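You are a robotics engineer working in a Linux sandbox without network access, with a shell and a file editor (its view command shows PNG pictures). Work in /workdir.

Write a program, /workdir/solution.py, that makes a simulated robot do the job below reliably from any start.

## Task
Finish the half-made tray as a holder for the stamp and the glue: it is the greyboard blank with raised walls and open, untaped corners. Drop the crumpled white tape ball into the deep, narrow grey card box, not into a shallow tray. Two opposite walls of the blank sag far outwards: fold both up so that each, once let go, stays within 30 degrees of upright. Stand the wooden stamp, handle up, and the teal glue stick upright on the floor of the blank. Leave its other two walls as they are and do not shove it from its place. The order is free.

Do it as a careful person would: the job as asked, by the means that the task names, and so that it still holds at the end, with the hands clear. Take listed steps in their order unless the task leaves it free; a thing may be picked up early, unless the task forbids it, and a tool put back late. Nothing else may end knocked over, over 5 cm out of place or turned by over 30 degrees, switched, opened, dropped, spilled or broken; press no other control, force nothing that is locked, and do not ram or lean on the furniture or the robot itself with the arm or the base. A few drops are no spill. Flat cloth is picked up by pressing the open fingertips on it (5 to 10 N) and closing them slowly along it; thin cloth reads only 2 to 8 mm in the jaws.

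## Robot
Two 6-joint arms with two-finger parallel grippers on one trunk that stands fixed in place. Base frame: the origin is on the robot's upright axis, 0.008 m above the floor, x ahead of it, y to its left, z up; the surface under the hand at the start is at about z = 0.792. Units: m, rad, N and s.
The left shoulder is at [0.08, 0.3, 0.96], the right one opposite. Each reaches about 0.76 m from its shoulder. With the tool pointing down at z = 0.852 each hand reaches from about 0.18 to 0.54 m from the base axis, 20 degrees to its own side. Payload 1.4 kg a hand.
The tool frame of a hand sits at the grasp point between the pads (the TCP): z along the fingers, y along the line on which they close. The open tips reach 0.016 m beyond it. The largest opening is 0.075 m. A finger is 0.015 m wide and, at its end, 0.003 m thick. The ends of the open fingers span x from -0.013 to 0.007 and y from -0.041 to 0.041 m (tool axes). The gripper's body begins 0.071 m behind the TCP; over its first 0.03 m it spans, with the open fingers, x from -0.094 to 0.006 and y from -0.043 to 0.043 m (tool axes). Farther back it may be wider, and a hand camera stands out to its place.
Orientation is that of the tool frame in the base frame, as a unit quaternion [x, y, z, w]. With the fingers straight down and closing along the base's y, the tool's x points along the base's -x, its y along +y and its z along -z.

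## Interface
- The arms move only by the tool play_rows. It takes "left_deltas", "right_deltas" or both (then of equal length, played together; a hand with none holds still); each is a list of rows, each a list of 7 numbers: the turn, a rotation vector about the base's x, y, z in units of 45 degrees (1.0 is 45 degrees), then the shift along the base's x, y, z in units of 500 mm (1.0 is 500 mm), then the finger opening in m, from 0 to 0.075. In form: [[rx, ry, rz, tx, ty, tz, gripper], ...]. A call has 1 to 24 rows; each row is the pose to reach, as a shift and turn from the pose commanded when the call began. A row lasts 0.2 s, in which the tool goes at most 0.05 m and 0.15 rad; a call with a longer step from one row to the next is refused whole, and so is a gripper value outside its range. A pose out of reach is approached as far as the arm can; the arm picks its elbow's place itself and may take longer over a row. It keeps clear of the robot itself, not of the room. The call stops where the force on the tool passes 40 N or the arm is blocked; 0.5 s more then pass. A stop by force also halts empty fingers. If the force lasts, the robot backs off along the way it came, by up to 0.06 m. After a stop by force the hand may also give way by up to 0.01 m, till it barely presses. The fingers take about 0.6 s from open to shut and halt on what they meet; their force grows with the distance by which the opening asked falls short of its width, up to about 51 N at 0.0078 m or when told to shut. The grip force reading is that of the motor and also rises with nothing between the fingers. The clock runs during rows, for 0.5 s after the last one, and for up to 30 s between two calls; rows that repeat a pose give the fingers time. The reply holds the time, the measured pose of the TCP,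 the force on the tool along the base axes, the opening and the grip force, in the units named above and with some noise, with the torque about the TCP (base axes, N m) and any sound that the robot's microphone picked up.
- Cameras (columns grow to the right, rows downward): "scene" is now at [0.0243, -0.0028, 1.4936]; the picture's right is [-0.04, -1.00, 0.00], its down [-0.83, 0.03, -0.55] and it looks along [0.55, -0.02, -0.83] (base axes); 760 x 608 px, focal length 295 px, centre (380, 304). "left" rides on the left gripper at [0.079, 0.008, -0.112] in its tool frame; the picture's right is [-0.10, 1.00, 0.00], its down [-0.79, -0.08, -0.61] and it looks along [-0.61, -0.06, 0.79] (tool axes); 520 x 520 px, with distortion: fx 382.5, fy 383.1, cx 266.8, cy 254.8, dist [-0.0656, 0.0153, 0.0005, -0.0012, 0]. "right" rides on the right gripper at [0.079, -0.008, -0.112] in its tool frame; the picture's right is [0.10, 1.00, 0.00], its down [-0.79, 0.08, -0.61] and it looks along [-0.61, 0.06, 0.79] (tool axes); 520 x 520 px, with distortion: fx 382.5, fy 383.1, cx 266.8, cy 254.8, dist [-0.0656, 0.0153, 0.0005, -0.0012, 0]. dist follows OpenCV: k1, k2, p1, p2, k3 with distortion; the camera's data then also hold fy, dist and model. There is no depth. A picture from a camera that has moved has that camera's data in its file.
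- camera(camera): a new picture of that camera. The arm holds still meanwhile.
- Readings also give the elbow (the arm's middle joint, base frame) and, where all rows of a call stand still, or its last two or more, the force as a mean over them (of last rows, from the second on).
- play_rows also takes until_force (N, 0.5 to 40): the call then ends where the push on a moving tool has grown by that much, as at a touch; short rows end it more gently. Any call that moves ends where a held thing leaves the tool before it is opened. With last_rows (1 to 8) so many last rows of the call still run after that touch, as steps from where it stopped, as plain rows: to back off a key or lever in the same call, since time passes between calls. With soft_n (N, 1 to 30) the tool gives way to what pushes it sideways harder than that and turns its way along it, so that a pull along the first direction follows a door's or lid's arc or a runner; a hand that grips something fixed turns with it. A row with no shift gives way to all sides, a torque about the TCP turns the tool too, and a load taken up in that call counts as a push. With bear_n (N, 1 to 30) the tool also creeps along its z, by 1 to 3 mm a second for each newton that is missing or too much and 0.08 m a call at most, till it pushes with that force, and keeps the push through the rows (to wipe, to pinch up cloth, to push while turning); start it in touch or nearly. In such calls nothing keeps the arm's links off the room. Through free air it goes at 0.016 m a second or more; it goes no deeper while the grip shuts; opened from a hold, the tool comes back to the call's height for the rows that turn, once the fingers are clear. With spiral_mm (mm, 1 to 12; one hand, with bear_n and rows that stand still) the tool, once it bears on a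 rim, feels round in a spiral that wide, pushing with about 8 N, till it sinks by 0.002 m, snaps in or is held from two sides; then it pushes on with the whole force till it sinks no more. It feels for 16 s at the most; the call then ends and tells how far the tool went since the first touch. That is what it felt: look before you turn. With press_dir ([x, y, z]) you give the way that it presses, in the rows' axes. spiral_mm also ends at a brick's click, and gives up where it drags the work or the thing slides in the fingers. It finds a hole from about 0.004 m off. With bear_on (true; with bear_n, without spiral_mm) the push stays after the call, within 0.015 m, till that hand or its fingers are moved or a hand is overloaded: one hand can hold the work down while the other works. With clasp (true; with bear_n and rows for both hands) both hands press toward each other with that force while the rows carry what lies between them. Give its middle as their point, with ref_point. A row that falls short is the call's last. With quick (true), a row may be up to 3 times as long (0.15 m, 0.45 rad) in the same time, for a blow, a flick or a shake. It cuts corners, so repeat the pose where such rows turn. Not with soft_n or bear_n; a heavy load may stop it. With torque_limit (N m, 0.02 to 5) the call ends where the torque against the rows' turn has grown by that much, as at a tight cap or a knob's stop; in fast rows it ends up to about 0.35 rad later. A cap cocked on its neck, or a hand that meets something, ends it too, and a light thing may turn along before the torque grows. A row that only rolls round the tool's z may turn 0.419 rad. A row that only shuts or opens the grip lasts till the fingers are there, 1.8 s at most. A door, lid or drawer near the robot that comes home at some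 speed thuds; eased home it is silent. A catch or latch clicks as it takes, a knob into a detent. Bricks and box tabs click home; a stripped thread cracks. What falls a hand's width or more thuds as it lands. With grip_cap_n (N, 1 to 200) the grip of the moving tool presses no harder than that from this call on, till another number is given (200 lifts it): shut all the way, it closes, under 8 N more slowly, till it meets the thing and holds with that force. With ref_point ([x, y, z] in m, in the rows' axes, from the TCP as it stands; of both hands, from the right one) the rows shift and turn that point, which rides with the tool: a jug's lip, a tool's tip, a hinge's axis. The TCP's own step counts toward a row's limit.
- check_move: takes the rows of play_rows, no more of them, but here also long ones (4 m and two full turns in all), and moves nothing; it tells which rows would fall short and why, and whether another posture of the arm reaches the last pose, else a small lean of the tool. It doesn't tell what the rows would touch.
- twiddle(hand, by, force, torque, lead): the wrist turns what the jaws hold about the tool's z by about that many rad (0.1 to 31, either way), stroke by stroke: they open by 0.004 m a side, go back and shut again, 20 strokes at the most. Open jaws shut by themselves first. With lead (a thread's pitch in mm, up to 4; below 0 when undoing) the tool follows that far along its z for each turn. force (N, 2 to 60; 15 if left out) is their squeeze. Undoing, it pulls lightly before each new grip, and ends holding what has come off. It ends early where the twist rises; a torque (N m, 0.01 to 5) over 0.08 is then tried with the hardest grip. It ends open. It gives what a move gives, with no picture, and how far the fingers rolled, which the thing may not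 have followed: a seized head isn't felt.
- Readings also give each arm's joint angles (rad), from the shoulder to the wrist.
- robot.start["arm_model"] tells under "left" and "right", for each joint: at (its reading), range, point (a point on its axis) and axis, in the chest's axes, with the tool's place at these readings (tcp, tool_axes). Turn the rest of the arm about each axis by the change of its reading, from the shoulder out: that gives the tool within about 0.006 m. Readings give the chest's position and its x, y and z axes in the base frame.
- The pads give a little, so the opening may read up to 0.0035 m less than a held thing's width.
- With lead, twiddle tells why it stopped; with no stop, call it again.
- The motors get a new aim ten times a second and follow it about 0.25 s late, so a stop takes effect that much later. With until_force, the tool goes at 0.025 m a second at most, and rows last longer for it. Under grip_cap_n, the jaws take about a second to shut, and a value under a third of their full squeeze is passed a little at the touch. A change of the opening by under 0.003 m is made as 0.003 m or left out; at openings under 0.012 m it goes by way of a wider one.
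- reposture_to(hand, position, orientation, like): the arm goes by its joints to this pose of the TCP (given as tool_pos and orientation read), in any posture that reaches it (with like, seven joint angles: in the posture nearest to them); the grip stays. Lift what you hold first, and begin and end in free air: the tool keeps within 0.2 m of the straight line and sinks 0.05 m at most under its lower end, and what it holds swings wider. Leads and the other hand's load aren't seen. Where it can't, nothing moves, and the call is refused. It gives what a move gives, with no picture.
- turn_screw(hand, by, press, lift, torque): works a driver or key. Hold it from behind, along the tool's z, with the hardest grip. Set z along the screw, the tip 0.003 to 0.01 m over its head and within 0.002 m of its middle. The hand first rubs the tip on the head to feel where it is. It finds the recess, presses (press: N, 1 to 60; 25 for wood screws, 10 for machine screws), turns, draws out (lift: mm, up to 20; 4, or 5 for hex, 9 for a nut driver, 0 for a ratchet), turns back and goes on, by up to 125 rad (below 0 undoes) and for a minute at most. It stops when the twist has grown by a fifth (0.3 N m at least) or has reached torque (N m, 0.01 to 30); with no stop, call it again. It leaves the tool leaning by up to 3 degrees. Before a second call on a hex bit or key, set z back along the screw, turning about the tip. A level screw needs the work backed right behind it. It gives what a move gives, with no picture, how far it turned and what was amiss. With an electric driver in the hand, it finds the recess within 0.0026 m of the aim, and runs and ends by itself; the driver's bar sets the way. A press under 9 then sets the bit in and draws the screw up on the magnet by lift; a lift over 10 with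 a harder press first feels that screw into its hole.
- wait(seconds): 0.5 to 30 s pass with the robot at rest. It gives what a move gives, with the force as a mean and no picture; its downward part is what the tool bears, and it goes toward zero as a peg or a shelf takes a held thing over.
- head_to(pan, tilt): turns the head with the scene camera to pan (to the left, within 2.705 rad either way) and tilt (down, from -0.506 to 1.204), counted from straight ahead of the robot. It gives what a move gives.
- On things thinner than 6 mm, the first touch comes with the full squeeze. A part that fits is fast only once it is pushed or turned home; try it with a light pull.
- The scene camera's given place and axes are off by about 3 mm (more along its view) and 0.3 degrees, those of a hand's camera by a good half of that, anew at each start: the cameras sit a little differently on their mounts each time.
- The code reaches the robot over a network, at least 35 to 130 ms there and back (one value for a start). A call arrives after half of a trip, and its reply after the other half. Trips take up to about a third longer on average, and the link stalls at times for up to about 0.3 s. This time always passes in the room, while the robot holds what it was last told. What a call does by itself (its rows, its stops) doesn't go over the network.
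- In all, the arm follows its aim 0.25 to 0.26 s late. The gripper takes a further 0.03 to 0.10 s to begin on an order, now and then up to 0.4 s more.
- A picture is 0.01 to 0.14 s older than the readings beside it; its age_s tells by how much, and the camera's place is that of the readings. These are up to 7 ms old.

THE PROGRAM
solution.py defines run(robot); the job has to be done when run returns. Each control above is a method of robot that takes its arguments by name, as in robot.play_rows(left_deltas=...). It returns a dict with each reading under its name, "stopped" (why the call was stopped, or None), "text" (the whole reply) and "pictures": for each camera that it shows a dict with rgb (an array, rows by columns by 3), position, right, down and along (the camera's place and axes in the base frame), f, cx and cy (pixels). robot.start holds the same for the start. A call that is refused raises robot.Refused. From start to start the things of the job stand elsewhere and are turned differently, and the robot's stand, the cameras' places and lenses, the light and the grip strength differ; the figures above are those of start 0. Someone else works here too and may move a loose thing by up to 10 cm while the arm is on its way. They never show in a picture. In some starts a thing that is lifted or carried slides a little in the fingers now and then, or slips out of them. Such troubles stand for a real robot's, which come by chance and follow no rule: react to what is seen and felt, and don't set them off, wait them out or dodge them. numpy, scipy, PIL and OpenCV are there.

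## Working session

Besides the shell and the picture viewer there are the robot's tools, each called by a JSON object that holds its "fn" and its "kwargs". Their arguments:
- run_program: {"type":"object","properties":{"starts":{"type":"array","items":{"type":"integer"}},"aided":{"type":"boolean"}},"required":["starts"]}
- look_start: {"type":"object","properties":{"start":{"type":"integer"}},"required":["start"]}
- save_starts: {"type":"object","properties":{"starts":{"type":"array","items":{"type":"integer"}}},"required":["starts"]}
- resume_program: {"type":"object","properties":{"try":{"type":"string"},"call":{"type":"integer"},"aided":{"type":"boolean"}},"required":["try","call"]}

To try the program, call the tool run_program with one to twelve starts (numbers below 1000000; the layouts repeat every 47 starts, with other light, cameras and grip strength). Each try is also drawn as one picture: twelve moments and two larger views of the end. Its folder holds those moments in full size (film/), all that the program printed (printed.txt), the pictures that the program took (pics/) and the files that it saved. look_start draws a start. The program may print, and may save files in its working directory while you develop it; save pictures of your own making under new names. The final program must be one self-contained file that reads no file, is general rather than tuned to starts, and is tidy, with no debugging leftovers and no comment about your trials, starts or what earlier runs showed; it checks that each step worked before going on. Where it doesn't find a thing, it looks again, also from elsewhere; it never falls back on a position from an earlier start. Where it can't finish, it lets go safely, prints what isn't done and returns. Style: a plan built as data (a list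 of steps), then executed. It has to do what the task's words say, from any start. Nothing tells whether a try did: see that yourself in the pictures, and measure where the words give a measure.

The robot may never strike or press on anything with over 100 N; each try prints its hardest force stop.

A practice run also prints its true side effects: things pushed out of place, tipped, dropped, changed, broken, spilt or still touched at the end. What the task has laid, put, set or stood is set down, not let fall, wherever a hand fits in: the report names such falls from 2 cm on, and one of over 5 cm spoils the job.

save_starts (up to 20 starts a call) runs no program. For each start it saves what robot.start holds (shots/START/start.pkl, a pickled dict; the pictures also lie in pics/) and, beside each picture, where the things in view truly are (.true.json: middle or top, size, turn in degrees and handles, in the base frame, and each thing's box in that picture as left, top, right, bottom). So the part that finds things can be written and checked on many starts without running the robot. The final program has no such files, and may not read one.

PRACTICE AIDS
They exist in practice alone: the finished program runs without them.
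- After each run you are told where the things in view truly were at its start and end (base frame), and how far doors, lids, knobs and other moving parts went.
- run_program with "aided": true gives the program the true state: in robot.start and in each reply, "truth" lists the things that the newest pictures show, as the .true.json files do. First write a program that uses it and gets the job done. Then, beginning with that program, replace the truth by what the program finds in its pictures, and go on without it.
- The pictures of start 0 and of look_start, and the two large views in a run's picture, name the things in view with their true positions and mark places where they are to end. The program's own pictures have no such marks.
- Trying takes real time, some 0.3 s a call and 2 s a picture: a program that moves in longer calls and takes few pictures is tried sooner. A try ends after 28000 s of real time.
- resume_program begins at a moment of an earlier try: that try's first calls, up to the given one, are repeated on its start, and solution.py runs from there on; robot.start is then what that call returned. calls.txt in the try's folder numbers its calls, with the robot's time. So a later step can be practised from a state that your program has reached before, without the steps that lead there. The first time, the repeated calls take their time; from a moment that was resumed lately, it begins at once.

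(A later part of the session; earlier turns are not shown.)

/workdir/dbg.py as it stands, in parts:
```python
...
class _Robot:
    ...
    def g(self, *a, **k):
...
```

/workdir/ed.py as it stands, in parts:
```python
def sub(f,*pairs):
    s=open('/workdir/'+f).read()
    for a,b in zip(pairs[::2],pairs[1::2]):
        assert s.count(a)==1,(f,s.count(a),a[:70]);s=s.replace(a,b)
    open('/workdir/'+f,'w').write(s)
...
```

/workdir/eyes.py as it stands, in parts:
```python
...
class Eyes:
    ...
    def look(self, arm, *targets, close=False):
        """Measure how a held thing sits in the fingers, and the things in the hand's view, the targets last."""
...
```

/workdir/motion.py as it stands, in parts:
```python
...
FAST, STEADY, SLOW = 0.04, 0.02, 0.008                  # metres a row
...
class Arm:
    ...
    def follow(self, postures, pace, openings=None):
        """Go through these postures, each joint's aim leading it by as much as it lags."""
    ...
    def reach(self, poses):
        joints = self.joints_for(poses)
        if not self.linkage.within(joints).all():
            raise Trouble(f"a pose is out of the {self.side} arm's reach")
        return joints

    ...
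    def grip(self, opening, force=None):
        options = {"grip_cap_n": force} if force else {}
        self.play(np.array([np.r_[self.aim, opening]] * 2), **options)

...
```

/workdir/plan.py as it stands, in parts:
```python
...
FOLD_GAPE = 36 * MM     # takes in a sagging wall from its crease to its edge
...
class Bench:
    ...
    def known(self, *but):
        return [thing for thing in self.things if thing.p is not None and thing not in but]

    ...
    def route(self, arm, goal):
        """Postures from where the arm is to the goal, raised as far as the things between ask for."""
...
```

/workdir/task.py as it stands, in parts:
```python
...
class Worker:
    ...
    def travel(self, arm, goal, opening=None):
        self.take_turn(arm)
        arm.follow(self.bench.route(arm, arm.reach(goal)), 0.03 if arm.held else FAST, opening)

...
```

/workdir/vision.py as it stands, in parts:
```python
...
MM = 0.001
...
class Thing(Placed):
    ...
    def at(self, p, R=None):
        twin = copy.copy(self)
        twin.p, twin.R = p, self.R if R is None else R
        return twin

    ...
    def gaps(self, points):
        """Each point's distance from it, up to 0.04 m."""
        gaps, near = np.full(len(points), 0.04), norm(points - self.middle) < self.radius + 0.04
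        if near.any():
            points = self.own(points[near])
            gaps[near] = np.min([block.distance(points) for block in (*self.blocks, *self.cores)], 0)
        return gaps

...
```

```bash
cd /workdir && cat eyes.py task.py dbg.py
```

```text
from plan import *


# ------------------------------------------------------------------ looking

STAYS = 0.1             # by how much likeness a thing's last place is preferred to any other


class Eyes:
    """Keeps what is known of the bench up to date with the cameras."""

    def __init__(self, robot, bench):
        self.robot, self.bench = robot, bench
        self.head = View(robot.start["pictures"]["scene"])
        self.work = self.head.p + self.head.R[:, 2] * (TABLE - self.head.p[2]) / self.head.R[2, 2]
        self.first = None           # the head's first view with the arms out of the way
        self.head_error = None      # against the hands' cameras, once one of them has looked

    def picture(self, camera):
        return View(self.robot.camera(camera=camera)["pictures"][camera], self.bench.known())

    def seek(self, view, thing, around, radius, **doubt):
        """The best fit of the thing anywhere on the table near that point, however it rests."""
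        step = 0.14 * norm(around - view.p)
        steps = np.arange(-8, 9) * step
        spots = np.array([(around[0] + x, around[1] + y, self.bench.table) for x in steps for y in steps
                          if np.hypot(x, y) < radius])
        spots = spots[np.abs(norm(spots[:, :2]) - 0.62) < 0.29]
        guesses = [guess for spot in spots for guess in thing.resting(spot)] or [thing]
        return view.find(guesses, 0.6 * step, doubts(thing, slide=0.1, **doubt), 12, view.p)[:2]

    def survey(self):
        """Look for all things with the head camera: where they were, else where the picture has changed."""
        bench, view = self.bench, self.picture("scene")
        if self.head_error is not None:
            view.p = view.p - self.head_error
        self.head, self.first = view, self.first or view
        for thing in bench.things:
            view.others, thing.seen = bench.known(), False
            if thing.p is None:
                likeness, seen = 0, None
                if thing is bench.ball and bench.blank.seen:
                    likeness, seen = self.seek(view, thing, bench.blank.p, 0.05)
                if likeness < Thing.sure:
                    likeness, seen = self.seek(view, thing, self.work, 0.5)
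            else:
                likeness, seen, _ = view.find([thing], 0.025, doubts(thing, spin=0.05))
                likeness += STAYS
                if likeness < Thing.sure + 2 * STAYS:
                    rival = self.seek(view.changes(self.first), thing, thing.p, 0.35)
                    likeness, seen = max((likeness, seen), rival, key=lambda found: found[0])
            if likeness > Thing.sure:
                thing.adopt(seen)

    def hand_view(self, arm):
        view = self.picture(arm.side)
        view.pose = arm.pose @ inv(arm.reading) @ view.pose
        view.mask([carried(arm.pose, solid) for solid in (*fingers(arm.opening), *skin(PLATE))], 6)
        return view

    def measure(self, arm):
        """Learn from the sight of the blank how the hand truly lies, and at first how high the table is."""
        bench, view = self.bench, self.hand_view(arm)
        doubt = doubts(bench.blank, 3 * DEG, 4 * MM, spin=1.2 * DEG, slide=0.01, walls=0.2,
                       rise=0.012 if self.head_error is None else 0)
        ahead = unit((bench.blank.p - view.p) * [1, 1, 0])
        guesses = [bench.blank.at(bench.blank.p + ahead * way) for way in (0, -0.01, 0.01, -0.02, 0.02)]
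        likeness, seen, true_view = view.find(guesses, 0.05, doubt, 5, view.p)
        if likeness < seen.sure:
            raise Trouble(f"the {arm.side} hand does not see the blank")
        arm.correct(true_view.pose @ inv(view.pose) @ arm.pose)
        arm.measured = True
        if self.head_error is None:
            for thing in bench.known():
                sight = thing.middle - self.head.p
                thing.p = thing.p + sight * (seen.p[2] - bench.table) / sight[2]
            bench.table, self.head_error = seen.p[2], bench.blank.p - seen.p
            for thing in bench.known():
                thing.p = thing.p - self.head_error
        bench.blank.adopt(seen)

    def look(self, arm, *targets, close=False):
        """Measure how a held thing sits in the fingers, and the things in the hand's view, the targets last."""
        view = first_view = self.hand_view(arm)
        if arm.held and arm.held.crisp:
            doubt = doubts(arm.held, spin=0.1, slide=0.008, lean=0.2, rise=0.01)
            likeness, seen, _ = view.find([arm.held], 0.025, doubt)
            if likeness > seen.sure:
                arm.grasp = inv(seen.pose) @ arm.pose
                arm.carry_along()
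        if arm.held:
            view.mask(arm.held.hulls(), 8)
        beside = [thing for thing in self.bench.known(arm.held, *targets) if thing.crisp and view.shows(thing)]
        for thing in (*beside, *targets):
            wide = thing in targets and not close
            doubt = doubts(thing, 0.7 * DEG * thing.crisp, 3 * MM * thing.crisp, walls=0.2 * wide)
            likeness, seen, true_view = view.find(thing.variants() if wide else [thing], 0.025 if wide else 0.01,
                                                  doubt, 3, place(arm.pose))
            if wide and likeness < thing.sure + STAYS:
                rival, moved = self.seek(view, thing, thing.p, 0.13, camera_turn=DEG, lean=0.2 * bool(thing.falls))
                if rival > max(likeness, thing.sure) + STAYS:
                    likeness, seen, true_view = rival, moved, view
            if likeness > thing.sure and (thing.crisp or wide):
                thing.adopt(seen)
                view = true_view
            elif thing in targets and likeness < thing.sure * (0.6 if close else 1):
                raise Trouble(f"the {thing.name} is not where it was")
        arm.correct(view.pose @ inv(first_view.pose) @ arm.pose)
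from eyes import *


# ------------------------------------------------------------------ working

FOLD_SQUEEZE = 7        # so light that the jaws shut slowly and cannot flick the blank away
UPRIGHT = 64 * DEG      # a wall at this angle is safely within 30 degrees of upright


class NoWay(Trouble):
    """Neither hand can do this as the things now stand."""


class Worker:
    """The skills that the plan's steps call on, and the checks that tell whether a step is done."""

    def __init__(self, robot):
        self.robot, self.bench = robot, Bench()
        self.eyes = Eyes(robot, self.bench)
        self.arms = [Arm(robot, "left"), Arm(robot, "right")]
        self.busy = None

    def begin(self):
        for arm in self.arms:
            arm.follow([arm.joints + [0, -0.2, 0, 0, 0, 0]], STEADY)
            self.park(arm)
        self.eyes.survey()

    def park(self, arm):
        yaw = bearing(self.eyes.work - arm.linkage.origin) + np.sign(arm.linkage.origin[1]) * 85 * DEG
        arm.follow(self.bench.route(arm, [yaw, -0.25, 1.75, 1.25, 0, 0]), FAST)

    def take_turn(self, arm):
        """Let only this arm, or none, be over the work."""
        if self.busy and self.busy is not arm:
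            self.park(self.busy)
        self.busy = arm

    def travel(self, arm, goal, opening=None):
        self.take_turn(arm)
        arm.follow(self.bench.route(arm, arm.reach(goal)), 0.03 if arm.held else FAST, opening)

    def inspect(self, arm, thing, like=None):
        """Bring the hand to where it sees the thing well, and look; follow the thing if it has been moved."""
        if self.bench.blank.seen and not arm.measured:
            self.travel(arm, self.bench.viewpoint(arm, self.bench.blank), WIDE)
            self.eyes.measure(arm)
        for _ in range(2):
            expected = thing.p
            self.travel(arm, self.bench.viewpoint(arm, thing, like), None if arm.held else WIDE)
            self.eyes.look(arm, thing)
            if norm(thing.p - expected) < 0.025:
                break

    def require(self, *things):
        """Search with a hand's camera, spot by spot, for each thing that the head camera did not see."""
        for thing in things:
            last = thing.p
            for way in [(0, 0), (0, 0.16), (0, -0.16), (0.15, 0), (0.15, 0.16), (0.15, -0.16), (0, 0.32)]:
                if not thing.seen:
                    thing.p = np.r_[(self.eyes.work if last is None else last)[:2] + way, self.bench.table]
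                    with contextlib.suppress(Trouble):
                        self.inspect(min(self.arms, key=lambda arm: norm(thing.p - arm.linkage.origin)), thing)
            if not thing.seen:
                thing.p = last
                raise Trouble(f"the {thing.name} is nowhere to be seen")

    def choose(self, arms, way, what):
        ways = [way(arm) for arm in arms]
        best = np.argmin([found[0] for found in ways])
        if ways[best][1] is None:
            raise NoWay(f"there is no way to {what}")
        return arms[best], *ways[best][1:]

    def pick(self, thing, targets):
        def way(arm):
            return self.bench.way_to_move(arm, thing, targets(thing))

        arm, grasp, _ = self.choose(self.arms, way, f"move the {thing.name}")
        self.inspect(arm, thing, thing.pose @ grasp)
        _, grasp, _ = self.choose([arm], way, f"move the {thing.name}")
        self.travel(arm, thing.pose @ grasp @ BACK, thing.gape)
        self.eyes.look(arm, thing, close=True)
        arm.move(thing.pose @ grasp, exact=True)
        arm.take(thing)
        arm.move(pose(Z * LIFT) @ arm.pose)
        return arm

    def target_for(self, arm, targets):
        def way(arm):
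            return self.bench.way_to_put(arm, arm.held, arm.grasp[None], np.zeros(1), *targets)

        return self.choose([arm], way, f"put the {arm.held.name} down")[2]

    def set_down(self, arm, target):
        thing = arm.held
        self.travel(arm, pose(Z * LIFT) @ target @ arm.grasp)
        self.eyes.look(arm)
        arm.move(pose(Z * 12 * MM) @ target @ arm.grasp)
        for _ in range(3):
            arm.move(pose(-Z * 2 * MM) @ target @ arm.grasp, SLOW)
            self.eyes.look(arm)
            if thing.p[2] - place(target)[2] < 4 * MM and thing.R[:, 2] @ target[:3, 2] > np.cos(6 * DEG):
                break
        arm.let_go()
        thing.pose = target
        if thing is self.bench.ball:
            thing.pose = pose(np.r_[thing.p[:2], self.bench.table])
        arm.move(arm.pose @ BACK)

    def recover(self):
        """After a trouble: put back what the hand still holds, and get the hand away from the things."""
        arm = self.busy
        if arm and arm.held:
            self.set_down(arm, arm.held.came_from)
        elif arm and place(arm.pose)[2] < self.bench.table + 0.1:
            arm.grip(max(arm.opening, FOLD_GAPE))
            arm.move(arm.pose @ BACK)

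    def attempt(self, skill, *arguments):
        """Try the skill; then clear the hands away and see what has come of it."""
        try:
            skill(*arguments)
        except Trouble as trouble:
            print(f"Trouble: {trouble}.")
            self.recover()
        self.take_turn(None)
        self.eyes.survey()

    def set_aside(self, thing):
        """Move a thing to a bare spot at which it is easier to reach and out of the way."""
        targets = self.bench.targets_aside(thing, self.eyes.head.bare)
        arm = self.pick(thing, lambda _: targets)
        self.set_down(arm, self.target_for(arm, targets))

    def carry(self, thing, where, targets):
        self.require(self.bench.blank, thing, where)
        try:
            arm = self.pick(thing, targets)
        except NoWay:
            self.set_aside(thing)
            return
        self.inspect(arm, where, self.target_for(arm, targets(thing)) @ arm.grasp)
        self.set_down(arm, self.target_for(arm, targets(thing)))
        self.travel(arm, self.bench.viewpoint(arm, thing, arm.pose), WIDE)
        self.eyes.look(arm, where, *[thing] * thing.crisp)

    def bin_ball(self, name):
        self.carry(getattr(self.bench, name), self.bench.box, self.bench.targets_in_box)

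    def binned(self, name):
        ball, box = getattr(self.bench, name), self.bench.box
        return ball.seen and box.seen and norm(ball.p - box.p) < 0.04

    def stand(self, name):
        self.carry(getattr(self.bench, name), self.bench.blank, self.bench.targets_in_blank)

    def standing(self, name):
        thing, blank = getattr(self.bench, name), self.bench.blank
        return (thing.seen and blank.seen and thing.lean < 10 * DEG
                and np.abs(blank.own(thing.p)).max() < blank.half - 8 * MM)

    def fold(self, k):
        """Take the wall between the fingers: as they shut, it rises and lifts the hand a little."""
        bench, blank, out = self.bench, self.bench.blank, circle(k * np.pi / 2)

        def way(arm):
            return bench.way_to_fold(arm, k)

        def at(hand, outwards, upwards):
            return blank.pose @ pose((out * outwards + Z * upwards) * MM) @ hand

        self.require(blank)
        try:
            arm, pinch, _ = self.choose(self.arms, way, "fold the wall")
            self.inspect(arm, blank, at(pinch, 0, 0))
            _, pinch, banked = self.choose([arm], way, "fold the wall")
        except NoWay:
            lane = blank.crease(k)[0] - blank.R[:, 0] * 0.04
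            self.set_aside(min(bench.known(blank, bench.box), key=lambda thing: norm(thing.p - lane)))
            return
        if self.folded(k):
            return
        self.travel(arm, at(banked, 8, 42), 0.05)
        self.eyes.look(arm, blank, close=True)
        arm.grip(FOLD_GAPE)
        arm.move(at(banked, 16, 22))
        arm.move(at(banked, 16, 0), SLOW, exact=True)
        arm.grip(0.026)
        arm.move(at(pinch, 6, 0), SLOW, exact=True)
        arm.grip(0, FOLD_SQUEEZE)
        if arm.opening > 4 * MM:
            arm.move(at(pinch, 4, 12), SLOW)
        arm.grip(0, FULL_GRIP)
        arm.move(pose((place(at(pinch, 2, 0)) - place(arm.pose)) * [1, 1, 0]) @ arm.pose, SLOW, exact=True)
        arm.grip(0.024)
        arm.move(at(pinch, 4, 48))
        self.inspect(arm, blank, arm.pose)

    def folded(self, k):
        return self.bench.blank.seen and self.bench.blank.walls[k] > UPRIGHT


# Each step: what is to be so, the check for it, the skill that makes it so, and what both are about.
PLAN = [
    ("the tape ball is in the deep box", Worker.binned, Worker.bin_ball, "ball"),
    ("the blank's right wall stays up", Worker.folded, Worker.fold, 3),
    ("the blank's left wall stays up", Worker.folded, Worker.fold, 1),
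    ("the stamp stands in the blank", Worker.standing, Worker.stand, "stamp"),
    ("the glue stick stands in the blank", Worker.standing, Worker.stand, "glue"),
]


def run(robot):
    worker = Worker(robot)
    worker.begin()
    for _, done, skill, subject in PLAN * 2:
        for _ in range(3):
            if not done(worker, subject):
                worker.attempt(getattr(worker, skill.__name__), subject)
    for aim, done, _, subject in PLAN:
        print("Done:" if done(worker, subject) else "NOT done:", aim)
import pickle, time, functools, traceback
np.set_printoptions(precision=1, suppress=True, linewidth=220)
_NAMES = {'blank': 'greyboard blank', 'box': 'deep card box', 'stamp': 'lot stamp', 'glue': 'glue stick', 'ball': 'crumpled tape ball'}
_S = {'n': 0, 'truth': {}, 'walls': [], 'finds': [], 'pic': None}
def say(*a): print(f"[{_S['n']}]", *a, file=open('out.txt', 'a'))
def _tr(name):
    t = _S['truth'].get(_NAMES[name])
    return t and f"true {np.array(t['centre'])/MM} y{t['yaw']:.0f} t{t['tilt']}"
class _Robot:
    def __init__(s, r): s.r = r; s.start = r.start; s.Refused = r.Refused; s.note(r.start)
    def note(s, rep):
        if 'truth' in rep:
            for t in rep['truth']:
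                o = _S['truth'].get(t['name'])
                if t['name'] in _NAMES.values() and o and t['name'] != _NAMES.get(_S.get('holding')) and norm(np.array(o['centre']) - t['centre']) > 0.006:
                    say('MOVED', t['name'], (np.array(t['centre']) - o['centre']) / MM, 'yaw', t['yaw'] - o['yaw'], 'tilt', t['tilt'])
                _S['truth'][t['name']] = t
            _S['walls'] = [t['now'] for t in rep['truth'] if t['name'] == 'blank wall']
    def __getattr__(s, k):
        def f(**kw):
            rep = getattr(s.r, k)(**kw); _S['n'] += 1; s.note(rep)
            if k == 'camera': _S['k'] = _S.get('k', -1) + 1; _S['pic'] = (_S['k'], _S['n'], kw['camera'])
            if k == 'play_rows':
                sd = 'left' if 'left_deltas' in kw else 'right'
                say('    rows', sd, len(kw[sd + '_deltas']), 't', rep['t'], np.array(rep[sd + '_tool_pos']) / MM, 'open', rep[sd + '_opening'], rep[sd + '_finger_force'], 'F', rep[sd + '_ft_force'], rep['stopped'] or '', [rep[q] for q in rep if 'sound' in q or 'hear' in q] or '', _tr(_S.get('watch', 'blank')) or '', _S['walls'] if _S.get('watch') == 'blank' else '')
            return rep
        return f
_find = View.find
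def _dfind(self, guesses, reach, doubt, tries=1, pivot=np.zeros(3)):
    t0 = time.process_time(); r = _find(self, guesses, reach, doubt, tries, pivot); th = r[1]
    t = _S['truth'].get(_NAMES.get(th.name)); g = guesses[0]
    say(f'  find {th.name} x{len(guesses)} {r[0]:.2f} at', th.middle / MM, 'moved', (th.middle - g.middle) / MM, f'lean {th.lean/DEG:.0f}', th.walls / DEG if len(th.walls) else '',
        f"err {((th.p if th.name == 'blank' else th.middle) - t['centre']) / MM} tilt {t['tilt']}" if t else '', f'{time.process_time()-t0:.1f}s')
    px = r[2].trace(th)[1]
    _S['finds'].append((_S['pic'], th.name, r[0], px, r[2].pick(r[2].free, px)))
    return r
View.find = _dfind
def _wrap(cls, name, watch=None):
    f = getattr(cls, name)
    def g(self, *a, **k):
        say(name, *[getattr(x, 'side', getattr(x, 'name', x if isinstance(x, (int, str)) else '')) for x in a])
        if watch: _S['watch'] = watch(a)
        if cls is Eyes: _S.setdefault('states', []).append(dict(call=_S['n'] + 1, pic=_S.get('k', -1) + 1, what=name, kw=k, table=self.bench.table, head_error=self.head_error, things={t.name: (t.p, t.R, t.walls) for t in self.bench.things},
            targets=[t.name for t in a[1:]], arm=a and dict(side=a[0].side, offset=a[0].offset, twist=a[0].twist, reading=a[0].reading, opening=a[0].opening, grasp=a[0].grasp, held=a[0].held and a[0].held.name), truth={n: _S['truth'].get(m) for n, m in _NAMES.items()}))
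        try: r = f(self, *a, **k)
        except Trouble as e:
            if not hasattr(e, 'told'): e.told = 1; say('TROUBLE', e)
            raise
        if cls is Eyes and a and isinstance(a[0], Arm): say('  arm', a[0].offset / MM, turn_vector(a[0].twist[:3, :3]) / DEG, f'table {self.bench.table/MM:.1f}')
        if name == 'choose': say('  chose', r[0].side, *([place(r[1]) / MM, 'tilt', round(np.arccos(-r[1][2, 2]) / DEG), 'bank', round(apart(r[1], r[2])[1] / DEG)] if 'fold' in a[2] else []))
        return r
    setattr(cls, name, g)
for _n in ('survey', 'measure', 'look'): _wrap(Eyes, _n)
for _n in ('set_aside', 'choose', 'recover', 'set_down'): _wrap(Worker, _n)
_carry = Arm.play
def _dplay(self, *a, **k):
    _S['holding'] = self.held and self.held.name; return _carry(self, *a, **k)
Arm.play = _dplay
_wrap(Worker, 'pick', lambda a: a[0].name); _wrap(Worker, 'fold', lambda a: 'blank')
_run = run
def run(robot):
    t0 = time.process_time()
    try: _run(_Robot(robot))
    except BaseException: say(traceback.format_exc()); raise
    finally:
        say('cpu', time.process_time() - t0); pickle.dump(_S['finds'], open('finds.pkl', 'wb')); pickle.dump(_S.get('states'), open('states.pkl', 'wb'))
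```

```bash
cd /workdir && cat mock.py ed.py sm.sh lg.sh fl.sh show.py t_scene.py t_meas.py
```

```text
import task
from task import *
from t_hand import truths
import pickle,json,sys,time
class Mock:
    class Refused(Exception):pass
    def __init__(s,n):
        s.start=pickle.load(open(f'shots/{n}/start.pkl','rb'));s.r={k:v for k,v in s.start.items() if k!='pictures'};s.r.update(stopped=None,text='');s.calls=s.rows=0
        s.T=truths({'truth':sum((json.load(open(f'shots/{n}/pics/000_{c}.true.json'))['things'] for c in('scene','left','right')),[])});s.low={}
        s.T.setdefault('stamp',Stamp().at(s.T['blank'].base(np.array([.05,-.15,0]))))
    def play_rows(s,**kw):
        side='left' if 'left_deltas' in kw else 'right';rows=np.array(kw[side+'_deltas']);assert len(rows)<=24
        p=np.array(s.r[side+'_tool_pos']);R=Rotation.from_quat(s.r[side+'_orientation']).as_matrix()
        P=np.array([pose(p,R)]+[pose(p+r[3:6]*.5,turn(r[:3]*np.pi/4)@R) for r in rows]);d,a=apart(P[1:],P[:-1]);assert d.max()<.05 and a.max()<.15,(d,a)
        w=s.worker;arm=w.arms[side=='right'];g=rows[-1,6];near=None
        for t in w.bench.known():
            if hasattr(t,'hold') and norm(t.base(Z*t.hold)-place(P[-1]))<.02:near=t
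        if arm.held or near:g=max(g,(arm.held or near).width)
        pts=carried(P,np.vstack([fingers(g).reshape(-1,3),BODY_SKIN]+([carried(inv(arm.grasp),arm.held.skin())] if arm.held else [])))
        if sys._getframe(3).f_code.co_name in('travel','park'):
          for t in w.bench.known(arm.held):s.low[t.name]=min(s.low.get(t.name,99),round(t.gap(pts)/MM))
          s.low['table']=min(s.low.get('table',99),round((pts[:,2].min()-w.bench.table)/MM))
        s.r.update({side+'_tool_pos':place(P[-1]),side+'_orientation':Rotation.from_matrix(P[-1][:3,:3]).as_quat(),side+'_opening':g});s.calls+=1;s.rows+=len(rows)
        return s.r
def survey(self,*a,**k):
    if self.bench.blank.p is None:
        for t in self.bench.things:t.adopt(self.robot.T[t.name])
        self.bench.table=self.bench.blank.p[2]
    for t in self.bench.things:t.seen=True
def look(self,arm,*t,**k):
    f=sys._getframe(1)
    if f.f_code.co_name=='fold':self.bench.blank.walls=np.where(np.arange(4)==f.f_locals['k'],75*DEG,self.bench.blank.walls)
_a=Worker.set_aside
def aside(s,t):
    p=t.p;_a(s,t);print('  aside',t.name,s.busy.side,(p[:2]/MM).round(),(t.p[:2]/MM).round(),t.R[:,2].round(1))
Worker.set_aside=aside
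task.print=lambda *a:a[0]=='Done:' or print(' ',*a)
Eyes.survey=survey;Eyes.look=look;Eyes.measure=lambda s,arm:setattr(arm,'measured',True)
_i=Worker.__init__
def init(s,r):_i(s,r);r.worker=s
Worker.__init__=init
if __name__=='__main__':
  for n in map(int,sys.argv[1:]):
    t0=time.time();m=Mock(n);run(m);print(n,'calls',m.calls,'rows',m.rows,m.low,round(time.time()-t0),flush=True)
def sub(f,*pairs):
    s=open('/workdir/'+f).read()
    for a,b in zip(pairs[::2],pairs[1::2]):
        assert s.count(a)==1,(f,s.count(a),a[:70]);s=s.replace(a,b)
    open('/workdir/'+f,'w').write(s)
def block(f,start,end,new):
    s=open('/workdir/'+f).read();i=s.index(start);j=s.index(end,i+1) if end else len(s)
    open('/workdir/'+f,'w').write(s[:i]+new+s[j:])
#!/bin/bash
# summary of runs: sm.sh 014
for d in /workdir/runs/$1_start*; do echo "== $(basename $d) $(grep -c . $d/calls.txt) calls; $(grep -h 'cpu' $d/out.txt | cut -c1-16)"; grep -h -E "MOVED|TROUBLE|Error" $d/out.txt | grep -v -E "ball .*-[345].\.\]" | cut -c1-150; grep -h 'NOT' $d/printed.txt; done
#!/bin/bash
# lg.sh RUN from to
awk -v a=$2 -v b=$3 '{n=substr($1,2)+0} n>=a&&n<=b' $1/out.txt | sed -E 's/ +/ /g; s/ t [0-9.]+//; s/, 7[0-9]\.[0-9], 7[0-9]\.[0-9](, -?0\.[0-9])*\]/]/; s/rows //; s/ [0-9.]+s$//; s/ F \[[^]]*\]//' | grep -v -E 'choose|chose' | cut -c1-${4:-170}
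#!/bin/bash
# fold rows of a run folder
awk '/\] fold /{f=1;print} /\] survey/{f=0} f&&/rows/&&!/open 0.07/{print} f&&/find blank x1 /{print}' $1/out.txt | sed -E 's/ +/ /g; s/ t [0-9.]+//; s/, 7[0-9]\.[0-9], 7[0-9]\.[0-9](, -?0\.[0-9])*\]/]/; s/rows //; s/moved.*err/err/' | cut -c1-150
import json,sys,pickle,cv2,numpy as np,glob
from sheet import sheet
d=sys.argv[1];F=pickle.load(open(d+'/finds.pkl','rb'));sel=[int(a) for a in sys.argv[2:]]
ims=[]
for j,f in enumerate(sorted(glob.glob(d+'/pics/*.png'))[3:]):
    n=f.split('/')[-1][:-4];k=([x[0][1] for x in F if x[0][0]==j]+[0])[0];n=f'[{k}] '+n
    if (sel and k not in sel) or (not sel and ('scene' in n)):continue
    im=cv2.imread(f);J=json.load(open(f[:-3]+'json'));im=cv2.undistort(im,np.array([[J['f'],0,J['cx']],[0,J['fy'],J['cy']],[0,0,1]]),np.array(J['dist'],float)) if 'dist' in J else im;scene='scene' in n;z=1;txt=[n];o=np.zeros(2)
    if scene:
        c=[x[3].mean(0) for x in F if 'scene' in x[0] and x[1]=='blank'][0];z=2;o=np.maximum(c-[150,130],0).astype(int)
        im=cv2.resize(im[o[1]:o[1]+260,o[0]:o[0]+260],(520,520),interpolation=cv2.INTER_CUBIC);o=o-.25
    for p,name,like,px,free in F:
        if p[0]!=j:continue
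        txt.append(f'{name} {like:.2f}')
        for u,fr in zip((px-o)*z,free):
            if abs(u).max()<2000:cv2.circle(im,tuple((u*16).astype(int)),10 if scene else 18,(0,0,255) if fr else (255,0,0),-1,cv2.LINE_AA,4)
    if not scene:im=im[::-1,::-1].copy()
    for i,t in enumerate(txt):cv2.putText(im,t,(4,20+20*i),0,.65,(0,255,255),2)
    ims.append(im)
sheet(ims,min(len(ims),4 if len(ims)<=8 else 5),0.8 if len(ims)<=4 else 0.62)
from vision import *
import pickle,json,sys,time
np.set_printoptions(precision=2,suppress=True,linewidth=200)
NAMES={'blank':'greyboard blank','box':'deep card box','stamp':'lot stamp','glue':'glue stick','ball':'crumpled tape ball'}
def scan(view,thing,spots,n=8):
    yaws=np.arange(0,thing.symmetry,(30 if thing.name=='stamp' else 10)*DEG) if thing.symmetry else [0]
    c=view.search([thing.at(p,turn(Z*y)) for p in spots for y in yaws],0.07,3.5*MM)[:n]
    return sorted([view.fit(g,s,doubts(thing,slide=0.1))[:2] for g,s in c],key=lambda e:-e[0])
if __name__=='__main__':
  for s in map(int,sys.argv[1:]):
    T={t['name']:t for t in json.load(open(f'shots/{s}/pics/000_scene.true.json'))['things']}
    v=View(pickle.load(open(f'shots/{s}/start.pkl','rb'))['pictures']['scene'],[])
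    z=T['greyboard blank']['foot_top_z'][0]
    spots=[np.array([x,y,z]) for x in np.arange(.36,.85,.12) for y in np.arange(-.48,.5,.12)]
    o=f'{s:2d}';t0=time.time()
    for th in(Blank(),Box(),Stamp(),Glue(),Ball()):
        if NAMES[th.name] not in T:continue
        t=T[NAMES[th.name]];r=scan(v,th,spots,14)
        if not r:o+=' | none';continue
        e=r[0][1].p[:2]-t['centre'][:2];ey=wrap(2*(bearing(r[0][1].R[:,0])-(t['yaw']+90*(th.name=='blank'))*DEG))/2/DEG*bool(th.symmetry)
        alt=max([a for a,b in r if norm(b.p-r[0][1].p)>.03]+[0])
        o+=f' | {th.name} {r[0][0]:.2f}/{alt:.2f} {e[0]/MM:+4.0f} {e[1]/MM:+4.0f} {ey:+3.0f}'
        if r[0][0]>.3:v.others.append(r[0][1])
    print(o,round(time.time()-t0),flush=True)
from eyes import *
import glob,re,json,pickle,sys
from PIL import Image
np.set_printoptions(precision=1,suppress=True,linewidth=200)
def load(f):
    J=json.load(open(f[:-3]+'json'));J['rgb']=np.array(Image.open(f).convert('RGB'));return J
CAM={'left':([0.079,0.008,-0.112],[[-0.10,1,0],[-.79,-.08,-.61],[-.61,-.06,.79]]),'right':([0.079,-0.008,-0.112],[[0.10,1,0],[-.79,.08,-.61],[-.61,.06,.79]])}
def cases(pat):
  for d in sorted(glob.glob(pat)):
    L=open(d+'/out.txt').read().split('\n');F=pickle.load(open(d+'/finds.pkl','rb'));pics=sorted(glob.glob(d+'/pics/*.png'))[3:]
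    yaw=[float(re.search(r' y(-?\d+)',l).group(1)) for l in L if 'rows' in l and 'true' in l][0]
    for i,l in enumerate(L):
        if ' measure ' in l:
            n=int(L[i+1].split(']')[0][1:]);j=[x[0][0] for x in F if x[0][1]==n][0];side=l.split()[-1]
            a,e=[np.array(x.split(),float) for x in re.search(r'at \[(.*?)\].*err \[(.*?)\]',L[i+1]).groups()]
            p=(a-[0,0,16.75]-e)*MM;v=View(load(pics[j]));tool=v.pose@inv(pose(CAM[side][0],turn(turn_vector(np.array(CAM[side][1]).T))))
            v.mask([carried(tool,s) for s in (*fingers(.075),*skin(PLATE))],6)
            b=Blank().at(p,turn(Z*(yaw+90)*DEG));v.others=[Ball().at(p)] if n<12 else []
            yield d[5:]+side[0],v,b,tool
if __name__=='__main__':
  for name,v,b,tool in cases('runs/01[34]_*'):
    o=f'{name:14s}';g=b.at(np.r_[b.p[:2],.8]);doubt=doubts(g,3*DEG,4*MM,spin=1.2*DEG,slide=.01,walls=.2,rise=.012)
    for t in (0,-4,4):
        w=copy.copy(v);w.pose=tool@about(Y,t*DEG)@inv(tool)@v.pose
        for it in range(2):
            l,s,w=w.find([g] if it==0 else [s],.05 if it==0 else .004,doubt,1,place(tool))
            o+=f' {l:.2f} {turn_vector((inv(tool)@w.pose@inv(v.pose)@tool)[:3,:3])[1]/DEG:+.1f} {(s.p-b.p)[2]/MM:+4.1f}'+(' >' if it==0 else ' |')
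    print(o)
```

View /workdir/start0/pics/000_scene.png

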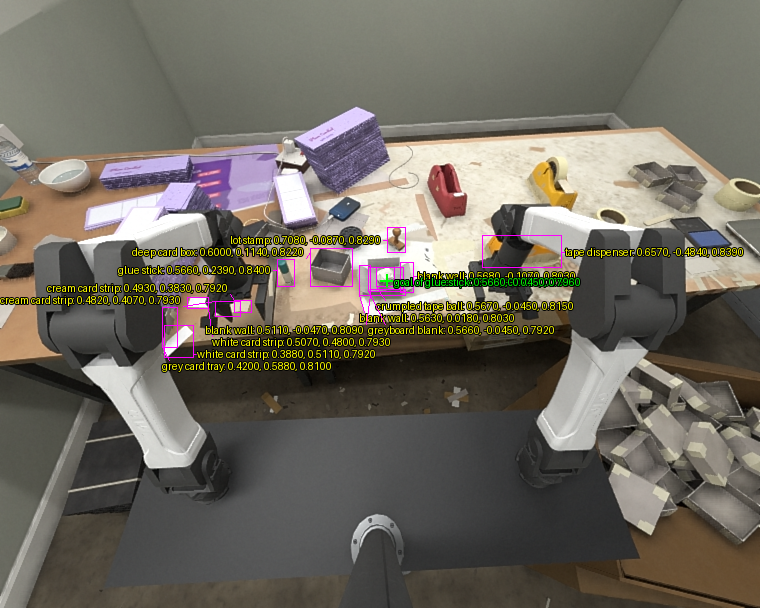

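```bash
cd /workdir && python3 - <<'E'
from ed import *
sub('mock.py',"""          s.low['table']=""","""          for t in w.bench.known(arm.held):
            gg=t.gaps(pts).reshape(len(P),-1).min(1)
            if gg.min()<.008:print('   tight',t.name,side,[sys._getframe(i).f_code.co_name+':'+str(sys._getframe(i).f_lineno) for i in (3,4,5)],'open',s.r[side+'_opening'].__round__(3),g.__round__(3),(gg/MM).round().astype(int))
          s.low['table']=""")
E
export OMP_NUM_THREADS=1; (python3 mock.py 21 3 46 > a.txt 2>&1 &) ; python3 mock.py 17 31 > b.txt 2>&1; sleep 15; cat a.txt b.txt
```

```text
   tight box right ['travel:41', 'fold:184', 'attempt:123'] open 0.075 0.05 [40 40 40 40 40 40 40 30  6]
   tight box right ['travel:41', 'inspect:50', 'fold:198'] open 0.024 0.075 [-1 29 40 40 40 40]
21 calls 90 rows 454 {'table': 37, 'blank': 17, 'box': -1, 'stamp': 16, 'glue': 29, 'ball': 21} 14
   tight box right ['travel:41', 'fold:184', 'attempt:123'] open 0.075 0.05 [40 40 40 40 40 40 40 33  2]
   tight box right ['travel:41', 'inspect:50', 'fold:198'] open 0.024 0.075 [ 0 38 40 40 40 40]
3 calls 90 rows 414 {'table': 43, 'blank': 14, 'box': 0, 'stamp': 18, 'glue': 29, 'ball': 25} 13
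   tight glue right ['travel:41', 'inspect:50', 'fold:198'] open 0.024 0.075 [-1 12 40 40 40 40]
17 calls 91 rows 424 {'table': 36, 'blank': 11, 'box': 29, 'stamp': 15, 'glue': -1, 'ball': 25} 7
   tight stamp right ['travel:41', 'inspect:50', 'fold:198'] open 0.024 0.075 [ 2 23 40 40 40]
31 calls 91 rows 430 {'table': 41, 'blank': 18, 'box': 15, 'stamp': 2, 'glue': 29, 'ball': 20} 10
```

```bash
cd /workdir && python3 - <<'E'
from ed import *
sub('task.py',
"""        arm.follow(self.bench.route(arm, arm.reach(goal)), 0.03 if arm.held else FAST, opening)
""","""        openings = opening and [min(arm.jaws, opening), opening, opening]
        arm.follow(self.bench.route(arm, arm.reach(goal)), 0.03 if arm.held else FAST, openings)
""",
"""        self.travel(arm, at(banked, 8, 42), 0.05)
        self.eyes.look(arm, blank, close=True)
        arm.grip(FOLD_GAPE)
""","""        self.travel(arm, at(banked, 8, 48), FOLD_GAPE)
        self.eyes.look(arm, blank, close=True)
""")
E
./mk.sh vision.py motion.py plan.py eyes.py task.py dbg.py; grep -h -A3 "set_down" runs/015_*/out.txt | head -20; for d in runs/015_*; do awk '/set_down/{f=1} /survey/{f=0} f&&/look|find|set_down/{print}' $d/out.txt | cut -c1-40 | tr '\n' ' ' | sed -E 's/ +/ /g; s/ at \[[^[]*//g; s/find //g; s/\[[0-9]+\]//g; s/set_down/\n/g; s/look (left|right)/|/g'; done | cut -c1-260 | head -30
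```

```text
1347 solution.py
[18] set_down left 
[19]     rows left 5 t 58.5 [564.6 122.4 913.9] open 0.0372 10.3 F [-0.4, 0.3, 0.2]   true [558. 130. 910.] y-76 t20 
[19] look left
[20]   arm [-2.2  1.8 -3. ] [-2.   2.5  2.9] table 793.4
--
[96] set_down right 
[97]     rows right 8 t 161.9 [ 608.8 -139.1  891.2] open 0.0265 23.0 F [-2.2, -0.2, 1.7]   true [ 597. -128.  873.] y6 t1 
[97] look right
[98]   find stamp x1 0.74 at [ 609.6 -136.4  876.8] moved [-0.1  0.2  1.2] lean 1  err [12.6 -8.4  3.8] tilt 1 0.2s
--
[126] set_down left 
[127]     rows left 8 t 220.0 [580.8 -87.4 921.4] open 0.024 14.4 F [-6.1, 4.3, 0.1]   true [586. -83. 886.] y-83 t3 
[127] look left
[128]   find glue x1 0.74 at [579.1 -88.6 888.9] moved [0.5 2.  0.7] lean 4  err [-6.9 -5.6  2.9] tilt 3 0.2s
--
[17] set_down right 
[18]     rows right 5 t 51.1 [662.8 119.7 945.5] open 0.041 9.5 F [-6.2, -4.0, 1.4]   true [667. 121. 944.] y-79 t30 
[18] look right
[19]   arm [-0.4  2.5 -1.5] [-0.7  0.9 -0.9] table 791.4
--
 
 left  |  |  box x1 0.58 
 right  |  stamp x1 0.74 |  stamp x1 0.34 | stamp  stamp x1 0.59 
 left  |  glue x1 0.74 |  glue x1 0.48 blank x1 0.64 stamp x1 0.25 | glue  blank x1 0.70 stamp x1 0.70 glue x1 0.68 
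 right  |  |  
 right  |  stamp x1 0.74 |  stamp x1 0.81 | stamp  blank x1 0.81 stamp x1 0.76 
 right  |  glue x1 0.53 box x1 0.59 |  glue x1 0.68 box x1 0.60 | glue  glue x1 0.74 
 right  |  |  box x1 0.68 
 right  |  stamp x1 0.66 |  stamp x1 0.46 | stamp  blank x1 0.72 stamp x1 0.86 
 right  |  glue x1 0.66 |  glue x1 0.50 | glue  box x1 0.71 glue x1 0.68 
 right  |  |  box x1 0.62 
 right  |  stamp x1 0.68 blank x1 0.66 |  stamp x1 0.70 blank x1 0.69 | stamp  blank x1 0.65 stamp x1 0.67 
 right  |  glue x1 0.71 |  glue x1 0.58 | glue  glue x1 0.77 
 right  |  |  
 right  |  stamp x1 0.68 glue x1 0.61 |  stamp x1 0.78 blank x1 0.79 glue x1 0.73 | stamp  blank x1 0.75 glue x1 0.64 stamp x1 0.72 
 right  |  glue x1 0.58 |  glue x1 0.74 box x1 0.70 |  glue x1 0.65 box x1 0.73 | glue  glue x1 0.70
```

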